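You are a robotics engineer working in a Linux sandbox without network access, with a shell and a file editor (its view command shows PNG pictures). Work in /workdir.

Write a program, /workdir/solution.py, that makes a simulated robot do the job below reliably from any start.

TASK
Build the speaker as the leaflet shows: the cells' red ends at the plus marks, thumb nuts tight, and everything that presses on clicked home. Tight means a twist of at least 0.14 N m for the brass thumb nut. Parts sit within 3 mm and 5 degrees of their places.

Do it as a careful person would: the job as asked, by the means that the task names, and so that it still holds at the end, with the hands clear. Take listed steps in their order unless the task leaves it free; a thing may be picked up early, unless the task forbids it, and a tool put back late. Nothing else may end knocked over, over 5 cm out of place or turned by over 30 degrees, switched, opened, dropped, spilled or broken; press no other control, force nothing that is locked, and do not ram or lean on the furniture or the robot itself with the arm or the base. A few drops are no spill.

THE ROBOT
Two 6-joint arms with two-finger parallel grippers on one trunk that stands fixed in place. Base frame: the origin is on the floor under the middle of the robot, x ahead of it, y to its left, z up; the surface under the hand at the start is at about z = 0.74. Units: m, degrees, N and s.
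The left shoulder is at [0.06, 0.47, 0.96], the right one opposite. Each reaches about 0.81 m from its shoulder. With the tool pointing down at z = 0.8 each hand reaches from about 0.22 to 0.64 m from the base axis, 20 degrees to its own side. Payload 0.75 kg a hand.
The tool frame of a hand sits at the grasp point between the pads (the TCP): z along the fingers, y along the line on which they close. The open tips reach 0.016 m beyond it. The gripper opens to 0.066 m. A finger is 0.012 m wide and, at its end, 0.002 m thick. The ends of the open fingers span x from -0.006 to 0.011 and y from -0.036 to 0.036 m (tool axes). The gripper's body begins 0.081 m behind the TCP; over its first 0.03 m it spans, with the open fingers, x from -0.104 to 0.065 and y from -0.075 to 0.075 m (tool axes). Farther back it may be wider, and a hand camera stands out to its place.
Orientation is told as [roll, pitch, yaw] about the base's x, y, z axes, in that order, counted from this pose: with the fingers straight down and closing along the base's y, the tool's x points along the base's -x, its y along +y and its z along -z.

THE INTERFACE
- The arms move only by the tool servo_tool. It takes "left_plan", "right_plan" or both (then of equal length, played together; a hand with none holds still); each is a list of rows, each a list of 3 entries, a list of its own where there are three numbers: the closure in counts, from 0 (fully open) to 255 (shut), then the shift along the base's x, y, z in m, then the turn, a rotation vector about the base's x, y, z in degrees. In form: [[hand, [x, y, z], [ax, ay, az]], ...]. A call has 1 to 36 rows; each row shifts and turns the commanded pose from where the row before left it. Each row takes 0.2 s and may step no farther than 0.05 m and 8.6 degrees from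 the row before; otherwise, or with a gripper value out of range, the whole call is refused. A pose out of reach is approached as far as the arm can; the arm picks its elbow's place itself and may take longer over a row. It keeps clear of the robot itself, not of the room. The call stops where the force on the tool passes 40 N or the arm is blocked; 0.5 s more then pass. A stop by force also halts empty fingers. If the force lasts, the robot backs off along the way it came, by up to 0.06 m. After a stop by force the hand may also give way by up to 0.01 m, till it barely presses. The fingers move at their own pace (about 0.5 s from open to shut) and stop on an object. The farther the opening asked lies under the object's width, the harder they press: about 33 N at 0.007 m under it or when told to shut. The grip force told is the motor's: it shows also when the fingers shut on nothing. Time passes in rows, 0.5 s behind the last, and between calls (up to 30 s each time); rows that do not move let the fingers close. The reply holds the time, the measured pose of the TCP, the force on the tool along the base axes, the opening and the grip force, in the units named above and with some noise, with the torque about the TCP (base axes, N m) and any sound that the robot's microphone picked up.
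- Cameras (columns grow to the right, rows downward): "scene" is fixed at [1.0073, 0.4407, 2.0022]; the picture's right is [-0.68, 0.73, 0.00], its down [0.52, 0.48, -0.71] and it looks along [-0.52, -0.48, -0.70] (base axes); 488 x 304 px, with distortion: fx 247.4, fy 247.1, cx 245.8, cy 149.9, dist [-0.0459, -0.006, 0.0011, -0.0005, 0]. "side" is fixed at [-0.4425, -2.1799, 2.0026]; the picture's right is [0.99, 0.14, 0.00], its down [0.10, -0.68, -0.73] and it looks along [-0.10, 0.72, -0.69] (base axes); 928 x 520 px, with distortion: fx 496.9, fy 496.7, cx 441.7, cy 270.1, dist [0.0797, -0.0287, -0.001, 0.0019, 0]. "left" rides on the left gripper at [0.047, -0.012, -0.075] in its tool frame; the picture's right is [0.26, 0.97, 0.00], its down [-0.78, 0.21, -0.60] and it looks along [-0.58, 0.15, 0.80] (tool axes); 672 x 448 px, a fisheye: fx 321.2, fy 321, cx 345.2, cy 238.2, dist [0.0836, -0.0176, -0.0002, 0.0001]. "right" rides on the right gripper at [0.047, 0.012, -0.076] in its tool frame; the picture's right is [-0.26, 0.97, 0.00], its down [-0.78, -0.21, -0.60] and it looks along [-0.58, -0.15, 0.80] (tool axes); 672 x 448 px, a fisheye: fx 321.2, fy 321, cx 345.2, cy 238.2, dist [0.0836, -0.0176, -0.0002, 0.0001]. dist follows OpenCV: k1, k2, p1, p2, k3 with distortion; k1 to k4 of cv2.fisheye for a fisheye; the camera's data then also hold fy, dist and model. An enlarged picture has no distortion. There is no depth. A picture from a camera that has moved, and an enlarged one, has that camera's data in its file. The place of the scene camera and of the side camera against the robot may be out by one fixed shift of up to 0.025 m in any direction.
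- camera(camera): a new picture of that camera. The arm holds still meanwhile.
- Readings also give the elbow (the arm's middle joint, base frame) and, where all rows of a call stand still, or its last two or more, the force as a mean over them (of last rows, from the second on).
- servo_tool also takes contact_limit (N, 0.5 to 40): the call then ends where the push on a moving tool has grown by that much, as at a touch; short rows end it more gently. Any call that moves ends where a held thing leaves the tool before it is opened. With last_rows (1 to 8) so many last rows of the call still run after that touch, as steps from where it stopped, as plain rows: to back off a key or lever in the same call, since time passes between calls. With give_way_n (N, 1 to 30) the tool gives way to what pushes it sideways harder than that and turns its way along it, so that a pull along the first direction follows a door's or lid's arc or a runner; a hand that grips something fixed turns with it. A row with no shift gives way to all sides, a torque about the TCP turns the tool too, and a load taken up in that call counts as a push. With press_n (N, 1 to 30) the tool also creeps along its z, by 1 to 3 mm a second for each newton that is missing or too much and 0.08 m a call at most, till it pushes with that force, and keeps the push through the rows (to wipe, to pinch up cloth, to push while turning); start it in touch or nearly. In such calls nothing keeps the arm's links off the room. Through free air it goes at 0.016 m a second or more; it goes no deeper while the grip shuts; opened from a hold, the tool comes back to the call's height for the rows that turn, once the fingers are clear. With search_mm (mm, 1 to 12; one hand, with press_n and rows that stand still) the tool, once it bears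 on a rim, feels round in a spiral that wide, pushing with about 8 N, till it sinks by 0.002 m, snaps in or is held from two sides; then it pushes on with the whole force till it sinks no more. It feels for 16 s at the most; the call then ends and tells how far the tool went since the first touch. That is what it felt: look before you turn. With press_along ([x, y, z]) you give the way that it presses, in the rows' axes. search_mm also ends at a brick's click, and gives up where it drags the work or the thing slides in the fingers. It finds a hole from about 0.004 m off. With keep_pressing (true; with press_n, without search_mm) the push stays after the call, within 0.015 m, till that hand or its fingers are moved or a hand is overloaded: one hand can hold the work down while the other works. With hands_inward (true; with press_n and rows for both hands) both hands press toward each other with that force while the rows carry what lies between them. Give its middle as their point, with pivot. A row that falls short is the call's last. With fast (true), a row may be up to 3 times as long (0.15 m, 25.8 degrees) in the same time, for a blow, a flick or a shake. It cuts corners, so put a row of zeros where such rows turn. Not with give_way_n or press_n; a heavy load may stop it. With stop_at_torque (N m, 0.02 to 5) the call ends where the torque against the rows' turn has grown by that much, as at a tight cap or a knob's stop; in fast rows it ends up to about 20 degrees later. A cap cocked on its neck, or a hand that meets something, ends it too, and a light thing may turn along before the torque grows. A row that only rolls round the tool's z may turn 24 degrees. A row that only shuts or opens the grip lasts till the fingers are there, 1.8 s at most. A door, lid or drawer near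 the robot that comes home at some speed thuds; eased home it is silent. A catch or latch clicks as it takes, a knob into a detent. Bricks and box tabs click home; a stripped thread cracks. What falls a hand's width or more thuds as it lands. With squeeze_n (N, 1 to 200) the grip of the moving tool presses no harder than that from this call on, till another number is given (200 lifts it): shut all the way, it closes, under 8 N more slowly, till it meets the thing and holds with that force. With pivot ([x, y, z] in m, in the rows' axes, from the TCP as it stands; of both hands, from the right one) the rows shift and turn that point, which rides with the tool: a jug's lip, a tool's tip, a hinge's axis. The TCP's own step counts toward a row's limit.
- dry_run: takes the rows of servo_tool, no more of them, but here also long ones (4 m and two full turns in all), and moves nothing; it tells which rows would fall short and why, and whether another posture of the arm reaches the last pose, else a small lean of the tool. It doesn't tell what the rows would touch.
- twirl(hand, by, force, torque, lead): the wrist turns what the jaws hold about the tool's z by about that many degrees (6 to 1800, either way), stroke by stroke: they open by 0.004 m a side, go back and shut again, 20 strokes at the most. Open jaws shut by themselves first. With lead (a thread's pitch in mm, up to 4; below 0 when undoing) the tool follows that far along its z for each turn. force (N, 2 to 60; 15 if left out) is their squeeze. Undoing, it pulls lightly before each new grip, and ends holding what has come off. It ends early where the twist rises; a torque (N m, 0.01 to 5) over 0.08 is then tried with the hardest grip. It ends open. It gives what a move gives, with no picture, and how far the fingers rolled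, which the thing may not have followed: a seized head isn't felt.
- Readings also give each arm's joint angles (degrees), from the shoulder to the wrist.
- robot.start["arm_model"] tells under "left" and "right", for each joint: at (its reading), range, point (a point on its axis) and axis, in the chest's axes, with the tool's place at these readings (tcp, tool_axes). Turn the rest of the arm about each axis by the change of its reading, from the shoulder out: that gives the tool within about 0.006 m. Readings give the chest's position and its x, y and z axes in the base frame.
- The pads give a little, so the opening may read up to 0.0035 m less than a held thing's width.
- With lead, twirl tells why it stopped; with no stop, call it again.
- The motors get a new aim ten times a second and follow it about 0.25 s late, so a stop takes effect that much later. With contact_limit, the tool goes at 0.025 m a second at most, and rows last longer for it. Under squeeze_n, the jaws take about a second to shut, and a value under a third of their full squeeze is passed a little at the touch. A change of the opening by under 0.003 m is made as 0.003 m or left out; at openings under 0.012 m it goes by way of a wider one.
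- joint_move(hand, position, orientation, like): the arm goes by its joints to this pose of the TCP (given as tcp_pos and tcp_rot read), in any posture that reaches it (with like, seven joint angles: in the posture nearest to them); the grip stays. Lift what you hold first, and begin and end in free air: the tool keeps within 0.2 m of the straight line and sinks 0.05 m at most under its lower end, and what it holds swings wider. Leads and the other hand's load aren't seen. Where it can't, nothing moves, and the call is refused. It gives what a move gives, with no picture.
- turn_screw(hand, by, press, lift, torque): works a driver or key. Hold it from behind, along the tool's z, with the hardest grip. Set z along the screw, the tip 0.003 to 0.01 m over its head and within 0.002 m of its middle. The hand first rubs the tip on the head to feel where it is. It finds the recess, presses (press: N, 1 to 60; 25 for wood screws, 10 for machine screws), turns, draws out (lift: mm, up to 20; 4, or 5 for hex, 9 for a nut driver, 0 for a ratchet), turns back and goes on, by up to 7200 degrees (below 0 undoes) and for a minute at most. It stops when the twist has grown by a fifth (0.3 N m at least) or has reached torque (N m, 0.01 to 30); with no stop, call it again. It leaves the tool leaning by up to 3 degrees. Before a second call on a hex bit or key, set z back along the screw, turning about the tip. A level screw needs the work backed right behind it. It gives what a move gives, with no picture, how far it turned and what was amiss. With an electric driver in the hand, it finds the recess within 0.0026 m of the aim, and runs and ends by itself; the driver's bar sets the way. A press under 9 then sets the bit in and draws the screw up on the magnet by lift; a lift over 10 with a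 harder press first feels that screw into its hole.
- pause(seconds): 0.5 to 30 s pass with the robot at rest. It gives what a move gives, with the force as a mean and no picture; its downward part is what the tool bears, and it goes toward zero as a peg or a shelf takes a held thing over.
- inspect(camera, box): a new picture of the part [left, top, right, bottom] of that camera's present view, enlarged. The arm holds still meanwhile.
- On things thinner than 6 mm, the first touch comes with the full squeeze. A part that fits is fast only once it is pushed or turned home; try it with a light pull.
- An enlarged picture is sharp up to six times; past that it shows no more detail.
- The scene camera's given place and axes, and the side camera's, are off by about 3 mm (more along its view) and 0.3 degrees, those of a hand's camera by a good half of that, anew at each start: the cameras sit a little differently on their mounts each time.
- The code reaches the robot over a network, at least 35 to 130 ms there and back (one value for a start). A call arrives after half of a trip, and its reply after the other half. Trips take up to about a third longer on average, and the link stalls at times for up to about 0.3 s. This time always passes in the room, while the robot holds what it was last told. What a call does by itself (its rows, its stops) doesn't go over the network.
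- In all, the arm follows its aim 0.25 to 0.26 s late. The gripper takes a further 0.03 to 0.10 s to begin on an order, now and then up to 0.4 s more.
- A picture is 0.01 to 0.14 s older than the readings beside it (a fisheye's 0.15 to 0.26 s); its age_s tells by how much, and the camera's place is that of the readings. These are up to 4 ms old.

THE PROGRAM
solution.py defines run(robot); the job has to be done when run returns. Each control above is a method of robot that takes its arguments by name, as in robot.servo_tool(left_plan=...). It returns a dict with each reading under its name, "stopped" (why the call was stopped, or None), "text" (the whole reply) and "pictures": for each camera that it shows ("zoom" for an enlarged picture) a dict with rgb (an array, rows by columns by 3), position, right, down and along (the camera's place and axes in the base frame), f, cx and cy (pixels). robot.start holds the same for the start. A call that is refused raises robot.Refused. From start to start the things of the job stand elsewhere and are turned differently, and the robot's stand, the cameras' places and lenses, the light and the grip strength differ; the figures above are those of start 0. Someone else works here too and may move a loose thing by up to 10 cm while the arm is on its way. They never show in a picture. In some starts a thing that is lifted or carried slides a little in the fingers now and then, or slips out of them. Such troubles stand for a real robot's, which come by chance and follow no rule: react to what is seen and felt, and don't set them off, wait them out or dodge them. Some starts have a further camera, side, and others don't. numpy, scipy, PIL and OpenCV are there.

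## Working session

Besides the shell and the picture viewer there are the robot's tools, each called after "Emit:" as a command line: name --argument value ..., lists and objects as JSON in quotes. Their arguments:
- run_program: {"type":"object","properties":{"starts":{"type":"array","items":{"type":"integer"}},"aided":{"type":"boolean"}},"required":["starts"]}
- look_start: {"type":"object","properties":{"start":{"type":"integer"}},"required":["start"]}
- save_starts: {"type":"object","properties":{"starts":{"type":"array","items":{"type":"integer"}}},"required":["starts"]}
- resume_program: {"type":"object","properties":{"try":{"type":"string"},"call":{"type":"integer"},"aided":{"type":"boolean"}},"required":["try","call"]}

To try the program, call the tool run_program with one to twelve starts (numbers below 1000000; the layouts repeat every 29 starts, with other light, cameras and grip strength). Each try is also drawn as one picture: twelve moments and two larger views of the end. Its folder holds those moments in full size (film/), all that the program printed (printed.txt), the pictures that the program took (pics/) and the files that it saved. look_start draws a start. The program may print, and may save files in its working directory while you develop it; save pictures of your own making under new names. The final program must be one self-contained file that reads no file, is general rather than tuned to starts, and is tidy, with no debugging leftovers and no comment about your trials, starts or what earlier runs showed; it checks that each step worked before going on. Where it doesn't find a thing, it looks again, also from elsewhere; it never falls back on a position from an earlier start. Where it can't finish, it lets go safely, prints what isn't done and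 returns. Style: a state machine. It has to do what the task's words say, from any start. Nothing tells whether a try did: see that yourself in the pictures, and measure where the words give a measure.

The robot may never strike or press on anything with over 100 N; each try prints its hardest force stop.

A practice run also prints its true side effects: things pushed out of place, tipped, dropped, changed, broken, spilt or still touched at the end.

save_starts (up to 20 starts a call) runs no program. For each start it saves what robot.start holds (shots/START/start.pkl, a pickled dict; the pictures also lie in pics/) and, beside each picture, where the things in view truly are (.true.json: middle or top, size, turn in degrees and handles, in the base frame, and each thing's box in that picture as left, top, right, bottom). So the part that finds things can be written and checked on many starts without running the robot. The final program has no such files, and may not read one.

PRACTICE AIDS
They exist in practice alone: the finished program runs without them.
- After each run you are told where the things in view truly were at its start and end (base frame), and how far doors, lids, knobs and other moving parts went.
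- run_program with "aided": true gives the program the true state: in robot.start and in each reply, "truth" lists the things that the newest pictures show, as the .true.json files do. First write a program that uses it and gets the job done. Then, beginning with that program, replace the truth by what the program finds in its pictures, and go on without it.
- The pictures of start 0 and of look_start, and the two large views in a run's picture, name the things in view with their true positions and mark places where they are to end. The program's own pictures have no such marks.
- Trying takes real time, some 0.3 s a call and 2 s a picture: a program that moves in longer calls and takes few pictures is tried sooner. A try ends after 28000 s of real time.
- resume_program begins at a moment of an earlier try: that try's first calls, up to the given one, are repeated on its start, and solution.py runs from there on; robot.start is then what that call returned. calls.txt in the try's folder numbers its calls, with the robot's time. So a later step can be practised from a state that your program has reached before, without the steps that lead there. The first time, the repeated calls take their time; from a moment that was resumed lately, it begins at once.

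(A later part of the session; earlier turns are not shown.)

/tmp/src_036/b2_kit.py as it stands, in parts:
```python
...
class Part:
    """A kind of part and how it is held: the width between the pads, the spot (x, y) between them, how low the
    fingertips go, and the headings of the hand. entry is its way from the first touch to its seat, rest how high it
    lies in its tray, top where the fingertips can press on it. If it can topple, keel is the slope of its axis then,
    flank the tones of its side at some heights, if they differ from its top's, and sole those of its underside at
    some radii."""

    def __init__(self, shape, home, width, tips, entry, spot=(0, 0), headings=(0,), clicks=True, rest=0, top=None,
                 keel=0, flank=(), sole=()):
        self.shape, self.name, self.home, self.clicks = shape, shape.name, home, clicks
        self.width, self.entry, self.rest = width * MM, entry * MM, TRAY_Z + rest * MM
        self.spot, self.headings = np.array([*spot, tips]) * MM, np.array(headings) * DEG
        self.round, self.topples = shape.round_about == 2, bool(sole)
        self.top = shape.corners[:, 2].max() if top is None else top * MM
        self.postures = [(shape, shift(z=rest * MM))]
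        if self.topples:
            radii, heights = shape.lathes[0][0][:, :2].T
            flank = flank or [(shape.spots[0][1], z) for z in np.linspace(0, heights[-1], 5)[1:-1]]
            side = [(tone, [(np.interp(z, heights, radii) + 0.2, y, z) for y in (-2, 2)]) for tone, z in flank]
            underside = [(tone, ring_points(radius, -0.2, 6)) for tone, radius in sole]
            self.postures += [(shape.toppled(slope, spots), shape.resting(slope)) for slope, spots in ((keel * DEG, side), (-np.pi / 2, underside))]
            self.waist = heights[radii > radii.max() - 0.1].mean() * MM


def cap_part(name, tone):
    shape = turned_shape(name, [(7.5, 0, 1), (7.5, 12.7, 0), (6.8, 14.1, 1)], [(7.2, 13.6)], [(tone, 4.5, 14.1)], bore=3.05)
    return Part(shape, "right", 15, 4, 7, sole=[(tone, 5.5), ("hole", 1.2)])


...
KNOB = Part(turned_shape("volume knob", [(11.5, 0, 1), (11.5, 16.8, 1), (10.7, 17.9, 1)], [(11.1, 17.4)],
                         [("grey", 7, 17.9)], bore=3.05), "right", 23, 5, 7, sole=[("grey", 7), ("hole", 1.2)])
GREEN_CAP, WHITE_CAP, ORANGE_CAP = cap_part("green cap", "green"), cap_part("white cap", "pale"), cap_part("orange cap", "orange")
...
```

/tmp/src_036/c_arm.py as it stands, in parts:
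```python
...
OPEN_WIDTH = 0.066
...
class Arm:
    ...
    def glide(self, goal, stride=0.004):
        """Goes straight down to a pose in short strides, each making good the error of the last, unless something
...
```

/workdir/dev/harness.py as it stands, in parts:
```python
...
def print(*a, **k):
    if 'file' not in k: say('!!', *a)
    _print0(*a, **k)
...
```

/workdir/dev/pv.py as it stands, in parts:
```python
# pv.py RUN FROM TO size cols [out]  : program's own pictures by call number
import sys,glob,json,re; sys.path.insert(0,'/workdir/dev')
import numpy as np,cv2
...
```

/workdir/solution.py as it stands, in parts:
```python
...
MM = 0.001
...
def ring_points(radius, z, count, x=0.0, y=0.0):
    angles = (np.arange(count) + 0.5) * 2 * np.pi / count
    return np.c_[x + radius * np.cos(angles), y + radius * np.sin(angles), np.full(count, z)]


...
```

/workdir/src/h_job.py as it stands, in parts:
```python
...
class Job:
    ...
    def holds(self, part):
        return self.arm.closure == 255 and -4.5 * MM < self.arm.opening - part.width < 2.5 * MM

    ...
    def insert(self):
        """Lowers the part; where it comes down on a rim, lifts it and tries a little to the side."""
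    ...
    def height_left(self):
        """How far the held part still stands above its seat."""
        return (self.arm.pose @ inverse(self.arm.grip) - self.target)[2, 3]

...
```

```bash
cd /workdir; cat src/h_job.py
```

```text
# ---------------------------------------------------------------- the job

MOST_STATES, MOST_TRIES, MOST_TROUBLES = 600, 14, 40
PRESS_FORCES = (5, 9, 13, 17, 21, 25)
PATCH = (0.10, 0.16)
PUSH_FORCES = (12, 18, 23, 27, 30, 33)
MOST_STROKES, WRIST_SWING = 12, 160 * DEG
NUT_TWIST, WRIST_FRICTION = 0.14, 0.05


class Job:
    """The state machine: each state does its work, checks it, and returns the name of the next."""

    def __init__(self, robot):
        self.robot = robot
        self.arms = {side: Arm(robot, side) for side in ("left", "right")}
        self.left, self.right = self.arms.values()
        self.left.partner, self.right.partner = self.right, self.left
        self.eyes = {arm: Eye(arm) for arm in self.arms.values()}
        self.bench = Bench()
        self.arm = self.left
        self.step = self.item = self.target = None
        self.spots = []
        self.state = "prepare"
        self.troubles = self.drags = 0
        self.doubted = False

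    def run(self):
        for _ in range(MOST_STATES):
            if self.state == "finish":
                break
            self.advance()
        self.finish()

    def advance(self):
        try:
            self.state = getattr(self, self.state)()
        except (Trouble, self.robot.Refused, ValueError) as trouble:
            print(f"{self.state}: {trouble}")
            self.troubles += 1
            self.state = "recover" if self.troubles < MOST_TROUBLES else "finish"

    # ------------------------------------------------------------ helpers

    @property
    def eye(self):
        return self.eyes[self.arm]

    def park(self, arm):
        goal = tool_pose((0.35, 0.93 * arm.shoulder[1], 0.99), 0.0)
        if arm.miss(goal)[0] > 0.03:
            arm.travel(goal)

    def use(self, arm):
        self.park(arm.partner)
        self.arm = arm

    def view_of(self, centre, extent, distance, swing=0.0, lean=0.0):
        """Goes to look at a region from above."""
        self.arm.travel(self.eye.lookout(centre, distance, swing * DEG, lean * DEG))
        return self.eye.look(around(centre, *extent))

    def view_patch(self, centre, extent=PATCH, distance=0.28, heading=0.0):
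        return self.view_of(centre, extent, distance, heading - self.arm.bearing(centre) / DEG)

    def first_sight(self, shape, region, level, turns, wanted=1):
        """Finds things of a shape in a wide region, looking from several places if need be."""
        for offset, swing in (((0, 0), 0), ((-0.08, 0), 30), ((0.08, 0), -30), ((0, 0.1), 0), ((0, -0.1), 0)):
            centre = np.array([*np.add(region, offset), level])
            view = self.view_patch(centre, (0.2, 0.27), 0.38, swing)
            found = [seen for seen in discover(view, shape, centre, (0.17, 0.2), turns) if seen.score > 0.45]
            if found:
                return found
        raise Trouble(f"the {shape.name} is nowhere to be seen")

    def study(self, shape, guess, level, angles=SURVEY_ANGLES):
        """Looks at a level thing from several sides and calibrates the arm by it; gives its pose and the views."""
        name, views = f"{shape.name} {len(self.eye.landmarks)}", []
        for distance, swing, lean in angles:
            view = self.view_of(carry(guess, shape.middle), np.ptp(carry(guess, shape.corners), axis=0)[:2] / 2 + 0.03, distance, swing, lean)
            centre = np.r_[guess[:2, 3], level]
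            turns = yaw_of(guess) + np.arange(-8, 9, 2) * DEG * (shape.round_about is None)
            found = discover(view, shape, centre, (0.04, 0.04), np.unique(turns), 2)
            if found and found[0].score > 0.45:
                self.eye.note(name, found[0], level, shape.round_about is not None)
                views.append((view, found[0].pose))
                guess = self.eye.calibrate()[name]
        if len(views) < 2:
            raise Trouble(f"the {shape.name} does not show clearly")
        return guess, views

    # ------------------------------------------------------------ getting to know the table

    def prepare(self):
        for arm in sorted(self.arms.values(), key=lambda arm: arm.pose[2, 3]):
            self.park(arm)
        for eye in self.eyes.values():
            eye.learn_mount()
        return "survey"

    def survey(self):
        """Calibrates each arm by a big part in its tray and by the shell, which also ties the two together."""
        bench, angles = self.bench, ((0.3, 0, 0), *SURVEY_ANGLES)
        shells, facing = [], 0.0
        for arm, part, region in ((self.left, PANEL, PANEL_REGION), (self.right, GRILLE, GRILLE_REGION)):
            self.use(arm)
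            found = self.first_sight(part.shape, region, part.rest, np.arange(-115, -64, 3) * DEG if part is PANEL else [0.0])
            self.study(part.shape, levelled(found[0].pose), part.rest, angles)
            guess = shells[0] if shells else self.first_sight(SHELL, SHELL_REGION, TABLE_Z, np.arange(0, 180, 3) * DEG)[0].pose
            shell, views = self.study(SHELL, levelled(guess), TABLE_Z, angles)
            shells.append(shell)
            facing += sum(bench.faces_right_way(view, pose) for view, pose in views)
        self.tie_arms(*shells)
        places = {arm: eye.calibrate() for arm, eye in self.eyes.items()}
        (panel, bench.shell), (grille, _) = (list(places[arm].values())[-2:] for arm in (self.left, self.right))
        if facing < 0:
            bench.shell = bench.shell @ frame(about_z(np.pi))
        bench.enter(Item(PANEL, panel, 1.0))
        bench.trays["left"] = frame(about_z(yaw_of(panel) + np.pi / 2), (*panel[:2, 3], TABLE_Z)) @ shift(x=-0.095)
        bench.trays["right"] = shift(*grille[:2, 3], TABLE_Z)
        self.place_right_tray()
        return "take_stock"

    def tie_arms(self, left_shell, right_shell):
        """Turns each arm about its shoulder till both see the shell in one place."""
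        columns = [np.r_[1.0, np.cross(UP, shell[:3, 3] - arm.shoulder)[:2]] * sign
                   for arm, shell, sign in ((self.left, left_shell, 1), (self.right, right_shell, -1))]
        weights = 1 / np.array([0.4 * DEG, 2 * MM, 2 * MM])
        turns = np.linalg.lstsq(np.r_[np.transpose(columns) * weights[:, None], np.eye(2) / (2 * DEG)],
                                np.r_[gap(right_shell, left_shell)[2:5] * weights, 0, 0], rcond=None)[0]
        for arm, angle in zip((self.left, self.right), turns):
            arm.errors[0] += angle * arm.axes[0, 2]

    def place_right_tray(self):
        """The right tray lies under the two grilles."""
        self.use(self.right)
        centre = self.bench.trays["right"][:3, 3]
        view = self.view_patch(centre, (0.11, 0.2), 0.3)
        self.bench.take_in(view, centre, (0.1, 0.19), (GRILLE, DRIVER))
        grilles = sorted((item.pose[:2, 3] for item in self.bench.stock if item.part is GRILLE), key=lambda place: place[1])
        if len(grilles) == 2:
            across = grilles[1] - grilles[0]
            yaw = np.clip(np.arctan2(-across[0], across[1]), -12 * DEG, 12 * DEG)
            self.bench.trays["right"] = frame(about_z(yaw), (*np.mean(grilles, axis=0), TABLE_Z)) @ shift(x=-0.02)

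    def take_stock(self):
        """Looks over the trays and between them for the loose parts, and for the table's edge."""
        bench = self.bench
        for side in ("right", "left"):
            self.use(self.arms[side])
            parts = [part for part in bench.wanted(side) if part is not PANEL]
            views = [(self.view_patch(centre), centre) for owner, centre in bench.patches()[0] if owner == side]
            for view, centre in views:
                bench.take_in(view, centre, PATCH, parts)
            for view, centre in views:
                bench.take_in(view, centre, PATCH, [part for part in parts if part.topples and part is not NUT and bench.lacking(part) > 0], LYING)
        near = np.array([bench.trays["left"][0, 3] - 0.21, bench.trays["left"][1, 3] - 0.25, TABLE_Z])
        bench.find_table_edge(self.view_of(near, (0.09, 0.17), 0.3))
        return "shift_shell"

    def search(self):
        """Looks over the table again for the part that is next: where it last was, then outward from its tray,
        and each time from another side."""
        bench, step, part = self.bench, self.step, self.step.part
        home = bench.trays[part.home][:3, 3]
        near, far = (sorted(patches, key=lambda patch: np.linalg.norm(patch[1] - home)) for patches in bench.patches())
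        last = [("left" if self.item.middle[1] > 0 else "right", self.item.middle)] if self.item else []
        for k, (side, centre) in enumerate(last + near[:4] + far[:5] + near[4:] + far[5:]):
            self.use(self.arms[side])
            centre = np.r_[centre[:2], TRAY_Z]
            extra = 0.1 * (part is PANEL) + 0.03 * (k < len(last))
            extent = np.maximum(PATCH, 0.13 * (k < len(last)))
            view = self.view_patch(centre, np.add(PATCH, extra), 0.28 + extra, (0, 25, -25)[step.tries % 3])
            for posture in range(len(part.postures)):
                if not any(item.score > SURE for item in bench.fit_for(step)):
                    for on_speaker in (False, True)[:1 + bench.over_speaker(centre, 0.1)]:
                        bench.take_in(view, centre, extent, [part], posture, on_speaker)
            if any(item.score > (SURE if k < 7 else 0.0) for item in bench.fit_for(step)):
                return "choose"
        step.tries += 2
        return "choose"

    def find_speaker(self):
        """Finds the shell again, also if it has been moved."""
        bench = self.bench
        centre = carry(bench.shell, SHELL.middle)
        for extent, distance, swing in ((0.025, 0.27, 0), (0.11, 0.36, 20), (0.11, 0.36, -30)):
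            view = self.view_of(centre, np.ptp(carry(bench.shell, SHELL.corners), axis=0)[:2] / 2 + extent, distance, swing)
            seen = bench.sight_speaker(view, 5)
            if seen.score < FOUND:
                seat = shift(z=PANEL_SEAT * MM * bench.closed)
                turns = yaw_of(bench.shell) + np.arange(-45, 46, 3) * DEG
                found = discover(view, PANEL.shape if bench.closed else SHELL, (bench.shell @ seat)[:3, 3], (0.12, 0.12), turns)
                if found and found[0].score > seen.score:
                    seen = found[0]
                    seen.pose = seen.pose @ inverse(seat)
            if seen.score > 0.45:
                bench.shell = frame(about_z(yaw_of(seen.pose)), (*seen.pose[:2, 3], TABLE_Z))
                return seen.pose
        raise Trouble("the shell does not show clearly")

    def shift_shell(self):
        """Slides the shell by its wall to where both hands reach it well."""
        bench = self.bench
        goal = bench.best_place(self.left, self.right)
        now, best = shell_trouble(np.array([bench.shell, goal]), self.left, self.right, bench.table_edge)
        plan = now > max(best + 0.008, 0) and self.drags < 7 and plan_drag(
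            [self.left, self.right], bench.shell, goal, bench.obstacles(), bench.table_edge)
        if not plan:
            return "settle_in"
        arm, grip, poses = plan
        self.drags += 1 if len(poses) > 4 else 3
        self.use(arm)
        arm.set_opening(0.02)
        arm.travel(arm.within_reach(shift(z=HOVER + 0.02) @ bench.shell @ grip))
        seen = bench.sight_speaker(self.eye.look(around(carry(bench.shell, grip[:3, 3]), 0.09, 0.09)), 5)
        if seen.score > 0.45 and np.abs(gap(seen.pose, bench.shell)[3:]).max() < 0.015:
            self.hover_over(seen.pose @ grip, 0.024)
            self.close_on(seen.pose @ grip, 2.8 * MM)
            height = (arm.pose @ inverse(grip))[2, 3] - TABLE_Z
            free = arm.move(*(shift(z=height) @ poses[1:] @ grip), pace=0.015, rests=3)
            bench.shell = frame(about_z(yaw_of(arm.pose @ inverse(grip))), (*(arm.pose @ inverse(grip))[:2, 3], TABLE_Z))
            arm.require(free, arm.pose, np.inf)
            self.let_go(0.02)
        self.find_speaker()
        return "shift_shell"

    def settle_in(self):
        """Calibrates both arms once more, from close by, where the work is done."""
        shells = {}
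        for arm in (self.right, self.left):
            self.use(arm)
            shells[arm] = self.study(SHELL, self.bench.shell, TABLE_Z, CLOSE_ANGLES)[0]
        self.tie_arms(shells[self.left], shells[self.right])
        self.eyes[self.right].calibrate()
        self.bench.shell = list(self.eye.calibrate().values())[-1]
        return "choose"

    # ------------------------------------------------------------ handling

    def hover_over(self, tool, depth):
        arm, above = self.arm, shift(z=depth) @ tool
        arm.require(arm.move(above, pace=0.015), above, 0.012)
        arm.settle(above, 0.8 * MM)

    def close_on(self, tool, width):
        """Goes down round a thing from just above it, and shuts the fingers on it."""
        arm = self.arm
        left = arm.glide(tool, 0.006)
        if left > 3.5 * MM:
            raise Trouble("the fingers came down on something")
        if arm.lift > TOUCH_FORCE or left > 1 * MM:
            arm.bear_down(0)
        else:
            arm.settle(tool, 1.0 * MM, 2)
        self.shut_on(width)

    def shut_on(self, width):
        self.arm.set_opening(0)
        if not -3.5 * MM < self.arm.opening - width < 0.6 * MM:
            raise Trouble("the fingers did not shut on the part")

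    def let_go(self, width, part=None):
        """Opens the fingers and lifts them, to where the camera has the part in view."""
        arm = self.arm
        arm.set_opening(width)
        arm.load = None
        above = self.peek_pose(part, arm.pose, HOVER) if part else arm.within_reach(shift(z=HOVER) @ arm.pose)
        arm.require(arm.move(shift(z=0.022) @ arm.pose, above, pace=0.015, rests=3 * bool(part)), above, np.inf)

    def choose(self):
        """Takes the leaflet's next step, and plans which hand does it and how."""
        bench = self.bench
        step = next((step for step in bench.steps if not step.done), None)
        if step is not self.step:
            self.step, self.item = step, None
        if step is None or step.tries >= MOST_TRIES:
            return "finish"
        step.tries += 1
        if step is bench.steps[0]:
            bench.assign_cells()
        items = bench.fit_for(step)
        if not items:
            return "search"
        items = [item for item in items if item.score > SURE] or items
        cost, grip, arm, self.spots, self.item = plan_handling(bench, [self.left, self.right], items, bench.shell @ step.seat)
        if cost > HOPELESS:
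            for item in items:
                bench.strike(item)
            raise Trouble(f"no hand can take the {step.part.name} to its place")
        self.item.pose = best_spin(arm, step.part, self.item.pose, grip, bench.in_the_way(self.item), True, self.item.tried)[1]
        arm.grip = grip
        self.use(arm)
        return "pick"

    def pick(self):
        """Comes closer to the part look by look, the last from just above it, and takes it."""
< truncated lines 300-312 >
...ELL, BOARD, PANEL) and seen.score < 0.65:
                seen = rocked(view, part.shape, seen, self.bench.loose(item))
            rival = part.topples and other_posture(view, Item(part, seen.pose, seen.score), self.bench.built(), across > 2)
            if rival:
                item.pose, item.score, item.tried = rival.pose, rival.score, []
                return "choose"
            if seen.score < (0.3 if close else 0.45):
                self.bench.strike(item)
                return "search"
            moved = np.linalg.norm(carry(before, part.spot) - carry(seen.pose, part.spot))
            if close and moved < 3 * MM:
                break
            item.pose, across, close = seen.pose, 2, moved < 5 * MM or across == 2
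        tool = item.pose @ arm.grip
        self.close_on(tool, part.width)
        self.bench.stock.remove(item)
        arm.heard.clear()
        arm.grip, item.tried = inverse(item.pose) @ arm.pose, []
        arm.grip, arm.load = arm.grip @ shift(y=carry(inverse(arm.grip), part.spot * (1, 1, 0))[1]), part
        above = arm.within_reach(shift(z=HOVER) @ tool)
        arm.require(arm.move(shift(z=0.015) @ tool, above, pace=0.012, rests=0), above, np.inf)
        return "set_down" if self.spots else "place"

    def peek_pose(self, part, tool, height, aside=None):
        """Above a tool pose, and a little aside so that the camera sees past the fingers and the part. Where the arm
        does not reach as far aside as is asked, the hand swings out at the wrist."""
        arm = self.arm
        way = -unit(tool[:3, 0] * (1, 1, 0)) * min(part.shape.size[:2].min() / 2, 0.045) if aside is None else aside
        for share in np.linspace(1, 0, 6):
            pose = shift(*(way * share + UP * height)) @ tool
            if arm.strain(pose) < 0.9:
                break
        pose = arm.within_reach(pose)
        if aside is not None:
            wrist = arm.wrist_of(pose)
            swing = turn(np.cross(pose[:3, 2], min(1 - share, 0.6) * aside) / arm.hand_length)
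            pose = frame(swing, wrist - swing @ wrist) @ pose
        return pose

    def holds(self, part):
        return self.arm.closure == 255 and -4.5 * MM < self.arm.opening - part.width < 2.5 * MM

    def look_past_part(self, points):
        """A view of these points and of the held part, by which it corrects the grip."""
        arm, part = self.arm, self.step.part
        if not self.holds(part):
            raise Trouble(f"the {part.name} has left the fingers")
        corners = carry(arm.pose @ inverse(arm.grip), np.clip(part.shape.corners, part.spot - 0.09, part.spot + 0.09))
        view = self.eye.look(np.r_[corners, points])
        view.covers.pop()
        spread = np.array([1.0 * DEG, 3 * DEG, 0.7 * DEG, 2 * MM, 0.4 * MM, 1.5 * MM])
        seen = pinpoint(view, part.shape, arm.pose @ inverse(arm.grip), spread, pivot=arm.pose @ shift(z=0.012))
        if seen.score > 0.35:
            arm.grip = inverse(seen.pose) @ arm.pose
        view.covers.append((part.shape, arm.pose @ inverse(arm.grip)))
        return view

    def set_down(self):
        """Leaves the part where it can be taken anew, by the other hand or in another grip."""
        arm, bench, part, spot = self.arm, self.bench, self.step.part, self.spots[0]
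        self.spots = self.spots[1:] + [spot]
        target = best_spin(arm, part, spot, arm.grip, bench.in_the_way(), False)[1]
        arm.travel(self.peek_pose(part, target @ arm.grip, HOVER))
        seen = bench.sight_speaker(self.look_past_part(around(target[:3, 3], 0.055, 0.055)), 4, target[:3, 3])
        if seen.score > 0.45 and target[2, 3] > TRAY_Z:
            target = seen.pose @ inverse(bench.shell) @ target
        above = shift(z=0.012) @ target @ arm.grip
        arm.require(arm.move(above, pace=0.015), above, 0.012)
        arm.settle(above, 1.5 * MM)
        arm.glide(shift(z=-4 * MM) @ target @ arm.grip)
        arm.bear_down(0)
        self.item.pose = frame(target[:3, :3], (*(arm.pose @ inverse(arm.grip))[:2, 3], spot[2, 3]))
        self.let_go(jaw_width(part))
        bench.stock.append(self.item.settled())
        return "choose"

    def place(self):
        """Brings the part over its seat by what the camera shows of both."""
        arm, bench, step, part = self.arm, self.bench, self.step, self.step.part
        seat = inverse(bench.shell) @ best_spin(arm, part, bench.shell @ step.seat, arm.grip, bench.built(), False)[1]
        half = 0.05 + min(part.shape.size[1] / 2, 0.03)
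        for k, across in enumerate((4, 1.0)[:1 if part is PANEL else 2]):
            tool, spot = bench.shell @ seat @ arm.grip, carry(bench.shell @ seat, part.spot * (1, 1, 0))
            aside = bench.shell[:3, 0] * 0.085 if part is PANEL else None
            arm.travel(shift(z=part.entry + 0.01) @ tool if k else self.peek_pose(part, tool, part.entry + 0.028, aside))
            view = self.look_past_part(around(spot, half, half))
            seen = bench.sight_speaker(view, across, spot)
            if seen.score > 0.55 and seen.shown > (0.3 if k else 0.2):
                bench.shell = seen.pose
            elif not k and not self.doubted:
                self.doubted = True
                raise Trouble(f"the seat of the {part.name} does not show clearly")
            if step.peg and not k:
                foot = bench.shell @ shift(*seat[:2, 3], PANEL_TOP * MM)
                others = [thing for thing in bench.built()[1:] if np.linalg.norm((thing[1] - foot)[:2, 3]) > 5 * MM]
                peg = pinpoint(view, step.peg, foot, leeway(0.2, 0.1, 0.8, 0.3), others, good=0.0)
                if peg.score > 0.5:
                    seat[:2, 3] = (inverse(bench.shell) @ peg.pose)[:2, 3]
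        self.target, self.doubted = bench.shell @ seat, False
        return "insert"

    def insert(self):
        """Lowers the part; where it comes down on a rim, lifts it and tries a little to the side."""
        arm, part = self.arm, self.step.part
        for offset in np.r_[np.zeros((1, 3)), ring_points(1.5 * MM, 0, 6)[[0, 3, 1, 4, 2, 5]]]:
            tool = shift(*offset) @ self.target @ arm.grip
            above = shift(z=part.entry + 3.5 * MM) @ tool
            arm.require(arm.move(above, pace=0.015), above, 0.012)
            arm.settle(above, 0.5 * MM, 8)
            arm.glide(shift(z=-4 * MM) @ tool, 0.003)
            if "snap" in arm.heard or self.height_left() < part.entry - 2.5 * MM or not self.holds(part):
                return "press"
        raise Trouble(f"the {part.name} does not go in")

    def height_left(self):
        """How far the held part still stands above its seat."""
        return (self.arm.pose @ inverse(self.arm.grip) - self.target)[2, 3]

    def press_till_click(self, forces):
        arm = self.arm
        for force in forces:
            if "snap" in arm.heard or (arm.load and not self.holds(arm.load)) or not arm.bear_down(force):
                break
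        arm.bear_down(0)

    def press(self):
        part = self.step.part
        self.press_till_click(PRESS_FORCES if part.clicks else PRESS_FORCES[:1])
        self.let_go(min(part.width + 0.009, OPEN_WIDTH), part)
        return "check"

    def sight_seated(self, across):
        """Looks at the step's seat; gives the sighting of the part there, and how far it lies off the seat."""
        bench, step, part = self.bench, self.step, self.step.part
        seat = bench.shell @ step.seat
        centre = carry(seat, part.shape.middle)
        view = self.eye.look(around(centre, *np.ptp(carry(seat, part.shape.corners), axis=0) / 2 + (0.035, 0.035, 0)))
        view.covers.append((part.shape, seat))
        speaker = bench.sight_speaker(view, across, centre)
        if speaker.score > 0.5:
            bench.shell = speaker.pose
        view.covers.pop()
        seat = bench.shell @ step.seat
        seen = Sighting(seat)
        for rise in np.array([0, 0.5, 1]) * part.entry:
            if seen.score < 0.7:
                other = pinpoint(view, part.shape, shift(z=rise) @ seat, leeway(3, 2, 2, 4), bench.built())
                seen = max(seen, other, key=lambda sighting: sighting.score)
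        if part is PANEL and seen.score > 0.45 and gap(seen.pose, seat)[5] < 6 * MM:
            others = [*bench.built()[1:], (part.shape, seen.pose)]
            under = pinpoint(view, SHELL, seen.pose @ inverse(step.seat), leeway(0.6, 0.6, 1, 2), others)
            if under.score > max(speaker.score, 0.7):
                bench.shell = under.pose
        return seen, gap(seen.pose, bench.shell @ step.seat)

    def check(self):
        """Makes sure that the part sits in its place and is fast; takes it again if it lies askew."""
        bench, step, part = self.bench, self.step, self.step.part
        step.fast |= part.clicks and "snap" in self.arm.heard
        for swing in (None, 0, 40, -40)[part is PANEL:]:
            if swing is not None:
                centre = carry(bench.shell @ step.seat, part.shape.middle)
                self.arm.travel(self.eye.lookout(centre, 0.27 if part is PANEL else 0.18, swing * DEG))
            seen, off = self.sight_seated(3)
            if seen.score > 0.45 or step.fast:
                break
        most_tilt = 2.5 if part is PANEL else 14 if part.round and part.clicks and step.pushes < 2 else 6
        centred = np.hypot(*off[3:5]) < 2.5 * MM and np.linalg.norm(off[:3]) < most_tilt * DEG
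        if step.fast or (seen.score > 0.45 and centred and part in (BOARD, PANEL, DRIVER) and off[5] < 2.2 * MM):
            step.done = True
            print(f"Step {bench.steps.index(step) + 1}: the {part.name} is in its place.")
            return "choose"
        self.item.pose, self.target = seen.pose, seen.pose
        if seen.score <= 0.45:
            self.find_speaker()
            return "search"
        if centred and part is NUT:
            return "screw"
        if centred and part.clicks and step.pushes < 3:
            return "push"
        step.pushes = 0
        bench.stock.append(self.item)
        return "choose"

    def push(self):
        """Presses a part that has not clicked once more, with the fingertips on its top; if it is cocked, on its high side."""
        arm, step, part = self.arm, self.step, self.step.part
        step.tries, step.pushes = step.tries + 1, step.pushes + 1
        if step.tries > MOST_TRIES:
            return "finish"
        cocked = part.round and self.target[2, 2] < np.cos(5 * DEG)
        aside = unit(self.target[2, :2]) * 0.35 * part.width if cocked else part.spot[:2]
        tool = grip_pose(carry(self.target, (*aside, part.top)), heading_of(arm.pose), np.arccos(min(-arm.pose[2, 2], 1.0)))
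        arm.set_opening(4 * MM if cocked else part.width - 6 * MM)
        above = shift(z=8 * MM) @ tool
        arm.require(arm.move(above, pace=0.015), above, 0.012)
        arm.settle(above, 0.8 * MM)
        arm.glide(shift(z=-4 * MM) @ tool, 0.003)
        self.press_till_click(PUSH_FORCES)
        arm.move(shift(z=8 * MM) @ arm.pose, rests=0)
        self.let_go(jaw_width(part), part)
        return "check"

    def screw(self):
        """Turns the nut down, stroke by stroke, till it feels tight."""
        arm, step = self.arm, self.step
        step.tries += 1
        if step.tries > MOST_TRIES:
            return "finish"
        arm.find_roll_axis()
        for stroke in range(MOST_STROKES):
            arm.set_opening(jaw_width(NUT))
            arm.require(arm.roll(arm.twist - WRIST_SWING, rests=2), arm.pose, np.inf)
            seen, off = self.sight_seated(3)
            if seen.score < 0.4:
                raise Trouble("the thumb nut does not show on its stud")
            tool = grip_pose(carry(seen.pose, NUT.spot + (0, 0, 1 * MM)), heading_of(arm.pose), 0.0, 0.7 * MM)
            astray = (arm.pose - tool)[:3, 3]
            if np.hypot(*astray[:2]) > 1.6 * MM or not -1.3 * MM < astray[2] < 2.2 * MM:
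                self.hover_over(tool, 4 * MM if stroke else 13 * MM)
                self.close_on(tool, NUT.width)
            else:
                self.shut_on(NUT.width)
            if not arm.roll(arm.twist + WRIST_SWING, (23 if off[5] > 1.5 * MM else 12) * DEG, stop_at_torque=0.12):
                step.fast = off[5] < 2.2 * MM and self.feels_tight()
                break
        self.let_go(jaw_width(NUT), NUT)
        return "check"

    def feels_tight(self):
        """Twists on a little at a time; tells whether the nut bore well more than the twist asked for."""
        arm, torques = self.arm, [0.0, 0.0]
        for _ in range(7):
            if arm.twist < -170 * DEG or not self.holds(NUT) or torques[-2] > 1.4 * NUT_TWIST:
                break
            arm.roll(2.5 * DEG, rests=3)
            torques = sorted([*torques, arm.torque - WRIST_FRICTION])
        return torques[-2] > 1.15 * NUT_TWIST

    # ------------------------------------------------------------ when things go wrong, and the end

    def back_off(self):
        arm = self.arm
        return arm.move(arm.within_reach(shift(z=np.clip(TRAVEL_Z - arm.pose[2, 3], 0, HOVER)) @ arm.pose), pace=0.015)

    def recover(self):
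        """Gets the hand clear, leaving behind a part that is caught, finds the speaker again and goes on from there."""
        arm, bench = self.arm, self.bench
        lost = arm.load and not (self.holds(arm.load) and self.back_off())
        if lost:
            self.item.pose, arm.load = arm.pose @ inverse(arm.grip), None
        if not arm.load:
            arm.set_opening(min(max(arm.opening + 0.006 * (arm.closure == 255), 0.012), OPEN_WIDTH))
            self.back_off()
        if bench.table_edge is None:
            return "take_stock" if bench.trays else "survey"
        if lost:
            return "check" if np.linalg.norm((self.item.pose - bench.shell @ self.step.seat)[:2, 3]) < 0.03 else "search"
        self.find_speaker()
        if self.step is None:
            return "shift_shell"
        if not arm.load:
            return "choose"
        self.step.tries += 1
        return "finish" if self.step.tries > MOST_TRIES else "set_down" if self.spots else "place"

    def finish(self):
        """Puts down what a hand still holds, takes the hands away, and tells how far the job got."""
        arm = self.arm
        try:
            if arm.load and self.holds(arm.load):
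                tool = self.item.pose @ arm.grip
                arm.travel(arm.within_reach(shift(z=0.02) @ tool))
                arm.glide(tool)
                arm.bear_down(0)
                self.let_go(jaw_width(arm.load))
            for arm in (arm, arm.partner):
                self.park(arm)
        except (Trouble, self.robot.Refused) as trouble:
            print(f"finish: {trouble}")
        missing = [step.part.name for step in self.bench.steps if not step.done]
        print("Not done: " + ", ".join(missing) if missing else "The speaker is built.")


def run(robot):
    Job(robot).run()
```

```bash
cd /workdir; cat > /tmp/e1.py <<'EOF'
import sys
sys.path.insert(0,'/workdir/dev')
from sub import sub
K='/workdir/src/b2_kit.py'; J='/workdir/src/h_job.py'
def rep(f,a,b):
    s=open(f).read(); assert s.count(a)==1,(a,s.count(a)); open(f,'w').write(s.replace(a,b))
rep(K,'''entry is its way from the first touch to its seat, rest how high it
    lies in its tray, top where the fingertips can press on it. If it can topple, keel is the slope of its axis then,
    flank the tones of its side at some heights, if they differ from its top's, and sole those of its underside at
    some radii."""''','''entry is its way from the first touch to its seat, caught what is left
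    of that way once it is surely guided, rest how high it lies in its tray, top where the fingertips can press on it.
    If it can topple, keel is the slope of its axis then, flank the tones of its side at some heights, if they differ
    from its top's, and sole those of its underside at some radii."""''')
rep(K,"keel=0, flank=(), sole=()):","caught=None, keel=0, flank=(), sole=()):")
rep(K,"        self.spot, self.headings = np.array([*spot","        self.caught = (entry - 2.5 if caught is None else caught) * MM\n        self.spot, self.headings = np.array([*spot")
rep(K,'15, 4, 7, sole=','15, 4, 7, caught=3.4, sole=')
rep(K,'"right", 23, 5, 7, sole=','"right", 23, 5, 7, caught=3.4, sole=')
rep(J,'''        for offset in np.r_[np.zeros((1, 3)), ring_points(1.5 * MM, 0, 6)[[0, 3, 1, 4, 2, 5]]]:
''','''        straight, highest = np.zeros((1, 3)), 0.0
        for offset in np.r_[straight, ring_points(1.5 * MM, 0, 6)[[0, 3, 1, 4, 2, 5]], straight]:
''')
rep(J,'''            if "snap" in arm.heard or self.height_left() < part.entry - 2.5 * MM or not self.holds(part):
                return "press"
''','''            left = self.height_left()
            highest = max(highest, left)
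            sunk = left < np.clip(highest - 2.5 * MM, part.caught, part.entry - 2.5 * MM)
            if "snap" in arm.heard or sunk or not self.holds(part):
                return "press"
''')
rep(J,"left = arm.glide(tool, 0.006)","left = arm.glide(tool, 0.003 if width > OPEN_WIDTH - 8 * MM else 0.006)")
EOF
timeout 20 python3 /tmp/e1.py && ./build.sh 0 && diff /tmp/solution_036.py solution.py; grep -n "def glide" -A32 src/c_arm.py; grep -n "OPEN_WIDTH =\|OPEN_WIDTH," src/*.py | head -3; timeout 20 python3 -c "
import solution as s
print([(p.name, round(p.caught*1000,1)) for p in (s.CELL,s.BOARD,s.PANEL,s.NUT,s.DRIVER,s.GRILLE,s.TWEETER,s.KNOB,s.WHITE_CAP)], s.OPEN_WIDTH)"
```

```text
2161 solution.py
364,367c364,367
<     fingertips go, and the headings of the hand. entry is its way from the first touch to its seat, rest how high it
<     lies in its tray, top where the fingertips can press on it. If it can topple, keel is the slope of its axis then,
<     flank the tones of its side at some heights, if they differ from its top's, and sole those of its underside at
<     some radii."""
---
>     fingertips go, and the headings of the hand. entry is its way from the first touch to its seat, caught what is left
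>     of that way once it is surely guided, rest how high it lies in its tray, top where the fingertips can press on it.
>     If it can topple, keel is the slope of its axis then, flank the tones of its side at some heights, if they differ
>     from its top's, and sole those of its underside at some radii."""
370c370
<                  keel=0, flank=(), sole=()):
---
>                  caught=None, keel=0, flank=(), sole=()):
372a373
>         self.caught = (entry - 2.5 if caught is None else caught) * MM
388c389
<     return Part(shape, "right", 15, 4, 7, sole=[(tone, 5.5), ("hole", 1.2)])
---
>     return Part(shape, "right", 15, 4, 7, caught=3.4, sole=[(tone, 5.5), ("hole", 1.2)])
405c406
<                          [("grey", 7, 17.9)], bore=3.05), "right", 23, 5, 7, sole=[("grey", 7), ("hole", 1.2)])
---
>                          [("grey", 7, 17.9)], bore=3.05), "right", 23, 5, 7, caught=3.4, sole=[("grey", 7), ("hole", 1.2)])
1810c1811
<         left = arm.glide(tool, 0.006)
---
>         left = arm.glide(tool, 0.003 if width > OPEN_WIDTH - 8 * MM else 0.006)
1975c1976,1977
<         for offset in np.r_[np.zeros((1, 3)), ring_points(1.5 * MM, 0, 6)[[0, 3, 1, 4, 2, 5]]]:
---
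>         straight, highest = np.zeros((1, 3)), 0.0
>         for offset in np.r_[straight, ring_points(1.5 * MM, 0, 6)[[0, 3, 1, 4, 2, 5]], straight]:
1981c1983,1986
<             if "snap" in arm.heard or self.height_left() < part.entry - 2.5 * MM or not self.holds(part):
---
>             left = self.height_left()
>             highest = max(highest, left)
>             sunk = left < np.clip(highest - 2.5 * MM, part.caught, part.entry - 2.5 * MM)
>             if "snap" in arm.heard or sunk or not self.holds(part):
207:    def glide(self, goal, stride=0.004):
208-        """Goes straight down to a pose in short strides, each making good the error of the last, unless something
209-        holds it up. It tells how much of the way is left."""
210-        load, idle = np.zeros(6), 0
211-        for _ in range(int(abs(self.pose[2, 3] - goal[2, 3]) / stride) + 8):
212-            left = self.pose[2, 3] - goal[2, 3]
213-            if left < 0.5 * MM:
214-                break
215-            if not self.move(shift(z=left - stride if left > 1.3 * stride else 0.0) @ goal):
216-                return left
217-            idle = idle + 1 if left - (self.pose[2, 3] - goal[2, 3]) < 0.7 * MM else 0
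218-            load = load * (idle > 0) + self.excess
219-            if self.lift > TOUCH_FORCE or idle == 3:
220-                self.slack += load
221-                break
222-        return self.pose[2, 3] - goal[2, 3]
223-
224-    def settle(self, goal, tolerance, tries=5):
225-        """Corrects the tool's place sideways till it is within the tolerance."""
226-        for _ in range(tries):
227-            step = gap(goal, self.pose)
228-            if np.hypot(*step[3:5]) < tolerance and np.linalg.norm(step[:3]) < 1.0 * DEG:
229-                return True
230-            level = min(self.pose[2, 3] - 0.3 * MM, goal[2, 3] + 1 * MM)
231-            self.require(self.move(shift(z=max(level - goal[2, 3], -2 * MM)) @ goal), goal, np.inf)
232-        return False
233-
234-    def set_opening(self, width):
235-        self.closure = int(np.clip(round(255 * (1 - width / OPEN_WIDTH)), 0, 255))
236-        self.send([], 3)
237-
238-    def bear_down(self, force, step=np.zeros(6), rests=2):
239-        """Sends the soft joints so far past their places that the tool pushes straight down with this force,
src/c_arm.py:5:OPEN_WIDTH = 0.066
[('cell', 10.5), ('amplifier board', 5.7), ('front panel', 11.5), ('thumb nut', 7.5), ('driver', 25.3), ('grille', 8.7), ('tweeter', 5.8), ('volume knob', 3.4), ('white cap', 3.4)] 0.066
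```

```bash
cd /workdir; sed -i 's/highest - 2.5 \* MM, part.caught/highest - 3.5 * MM, part.caught/' src/h_job.py && ./build.sh 0 && timeout 20 python3 -c "import solution" && cp solution.py /tmp/solution_037.py && cp -r src /tmp/src_037; grep -n "sunk = " solution.py
```

```text
2161 solution.py
1985:            sunk = left < np.clip(highest - 3.5 * MM, part.caught, part.entry - 2.5 * MM)
```

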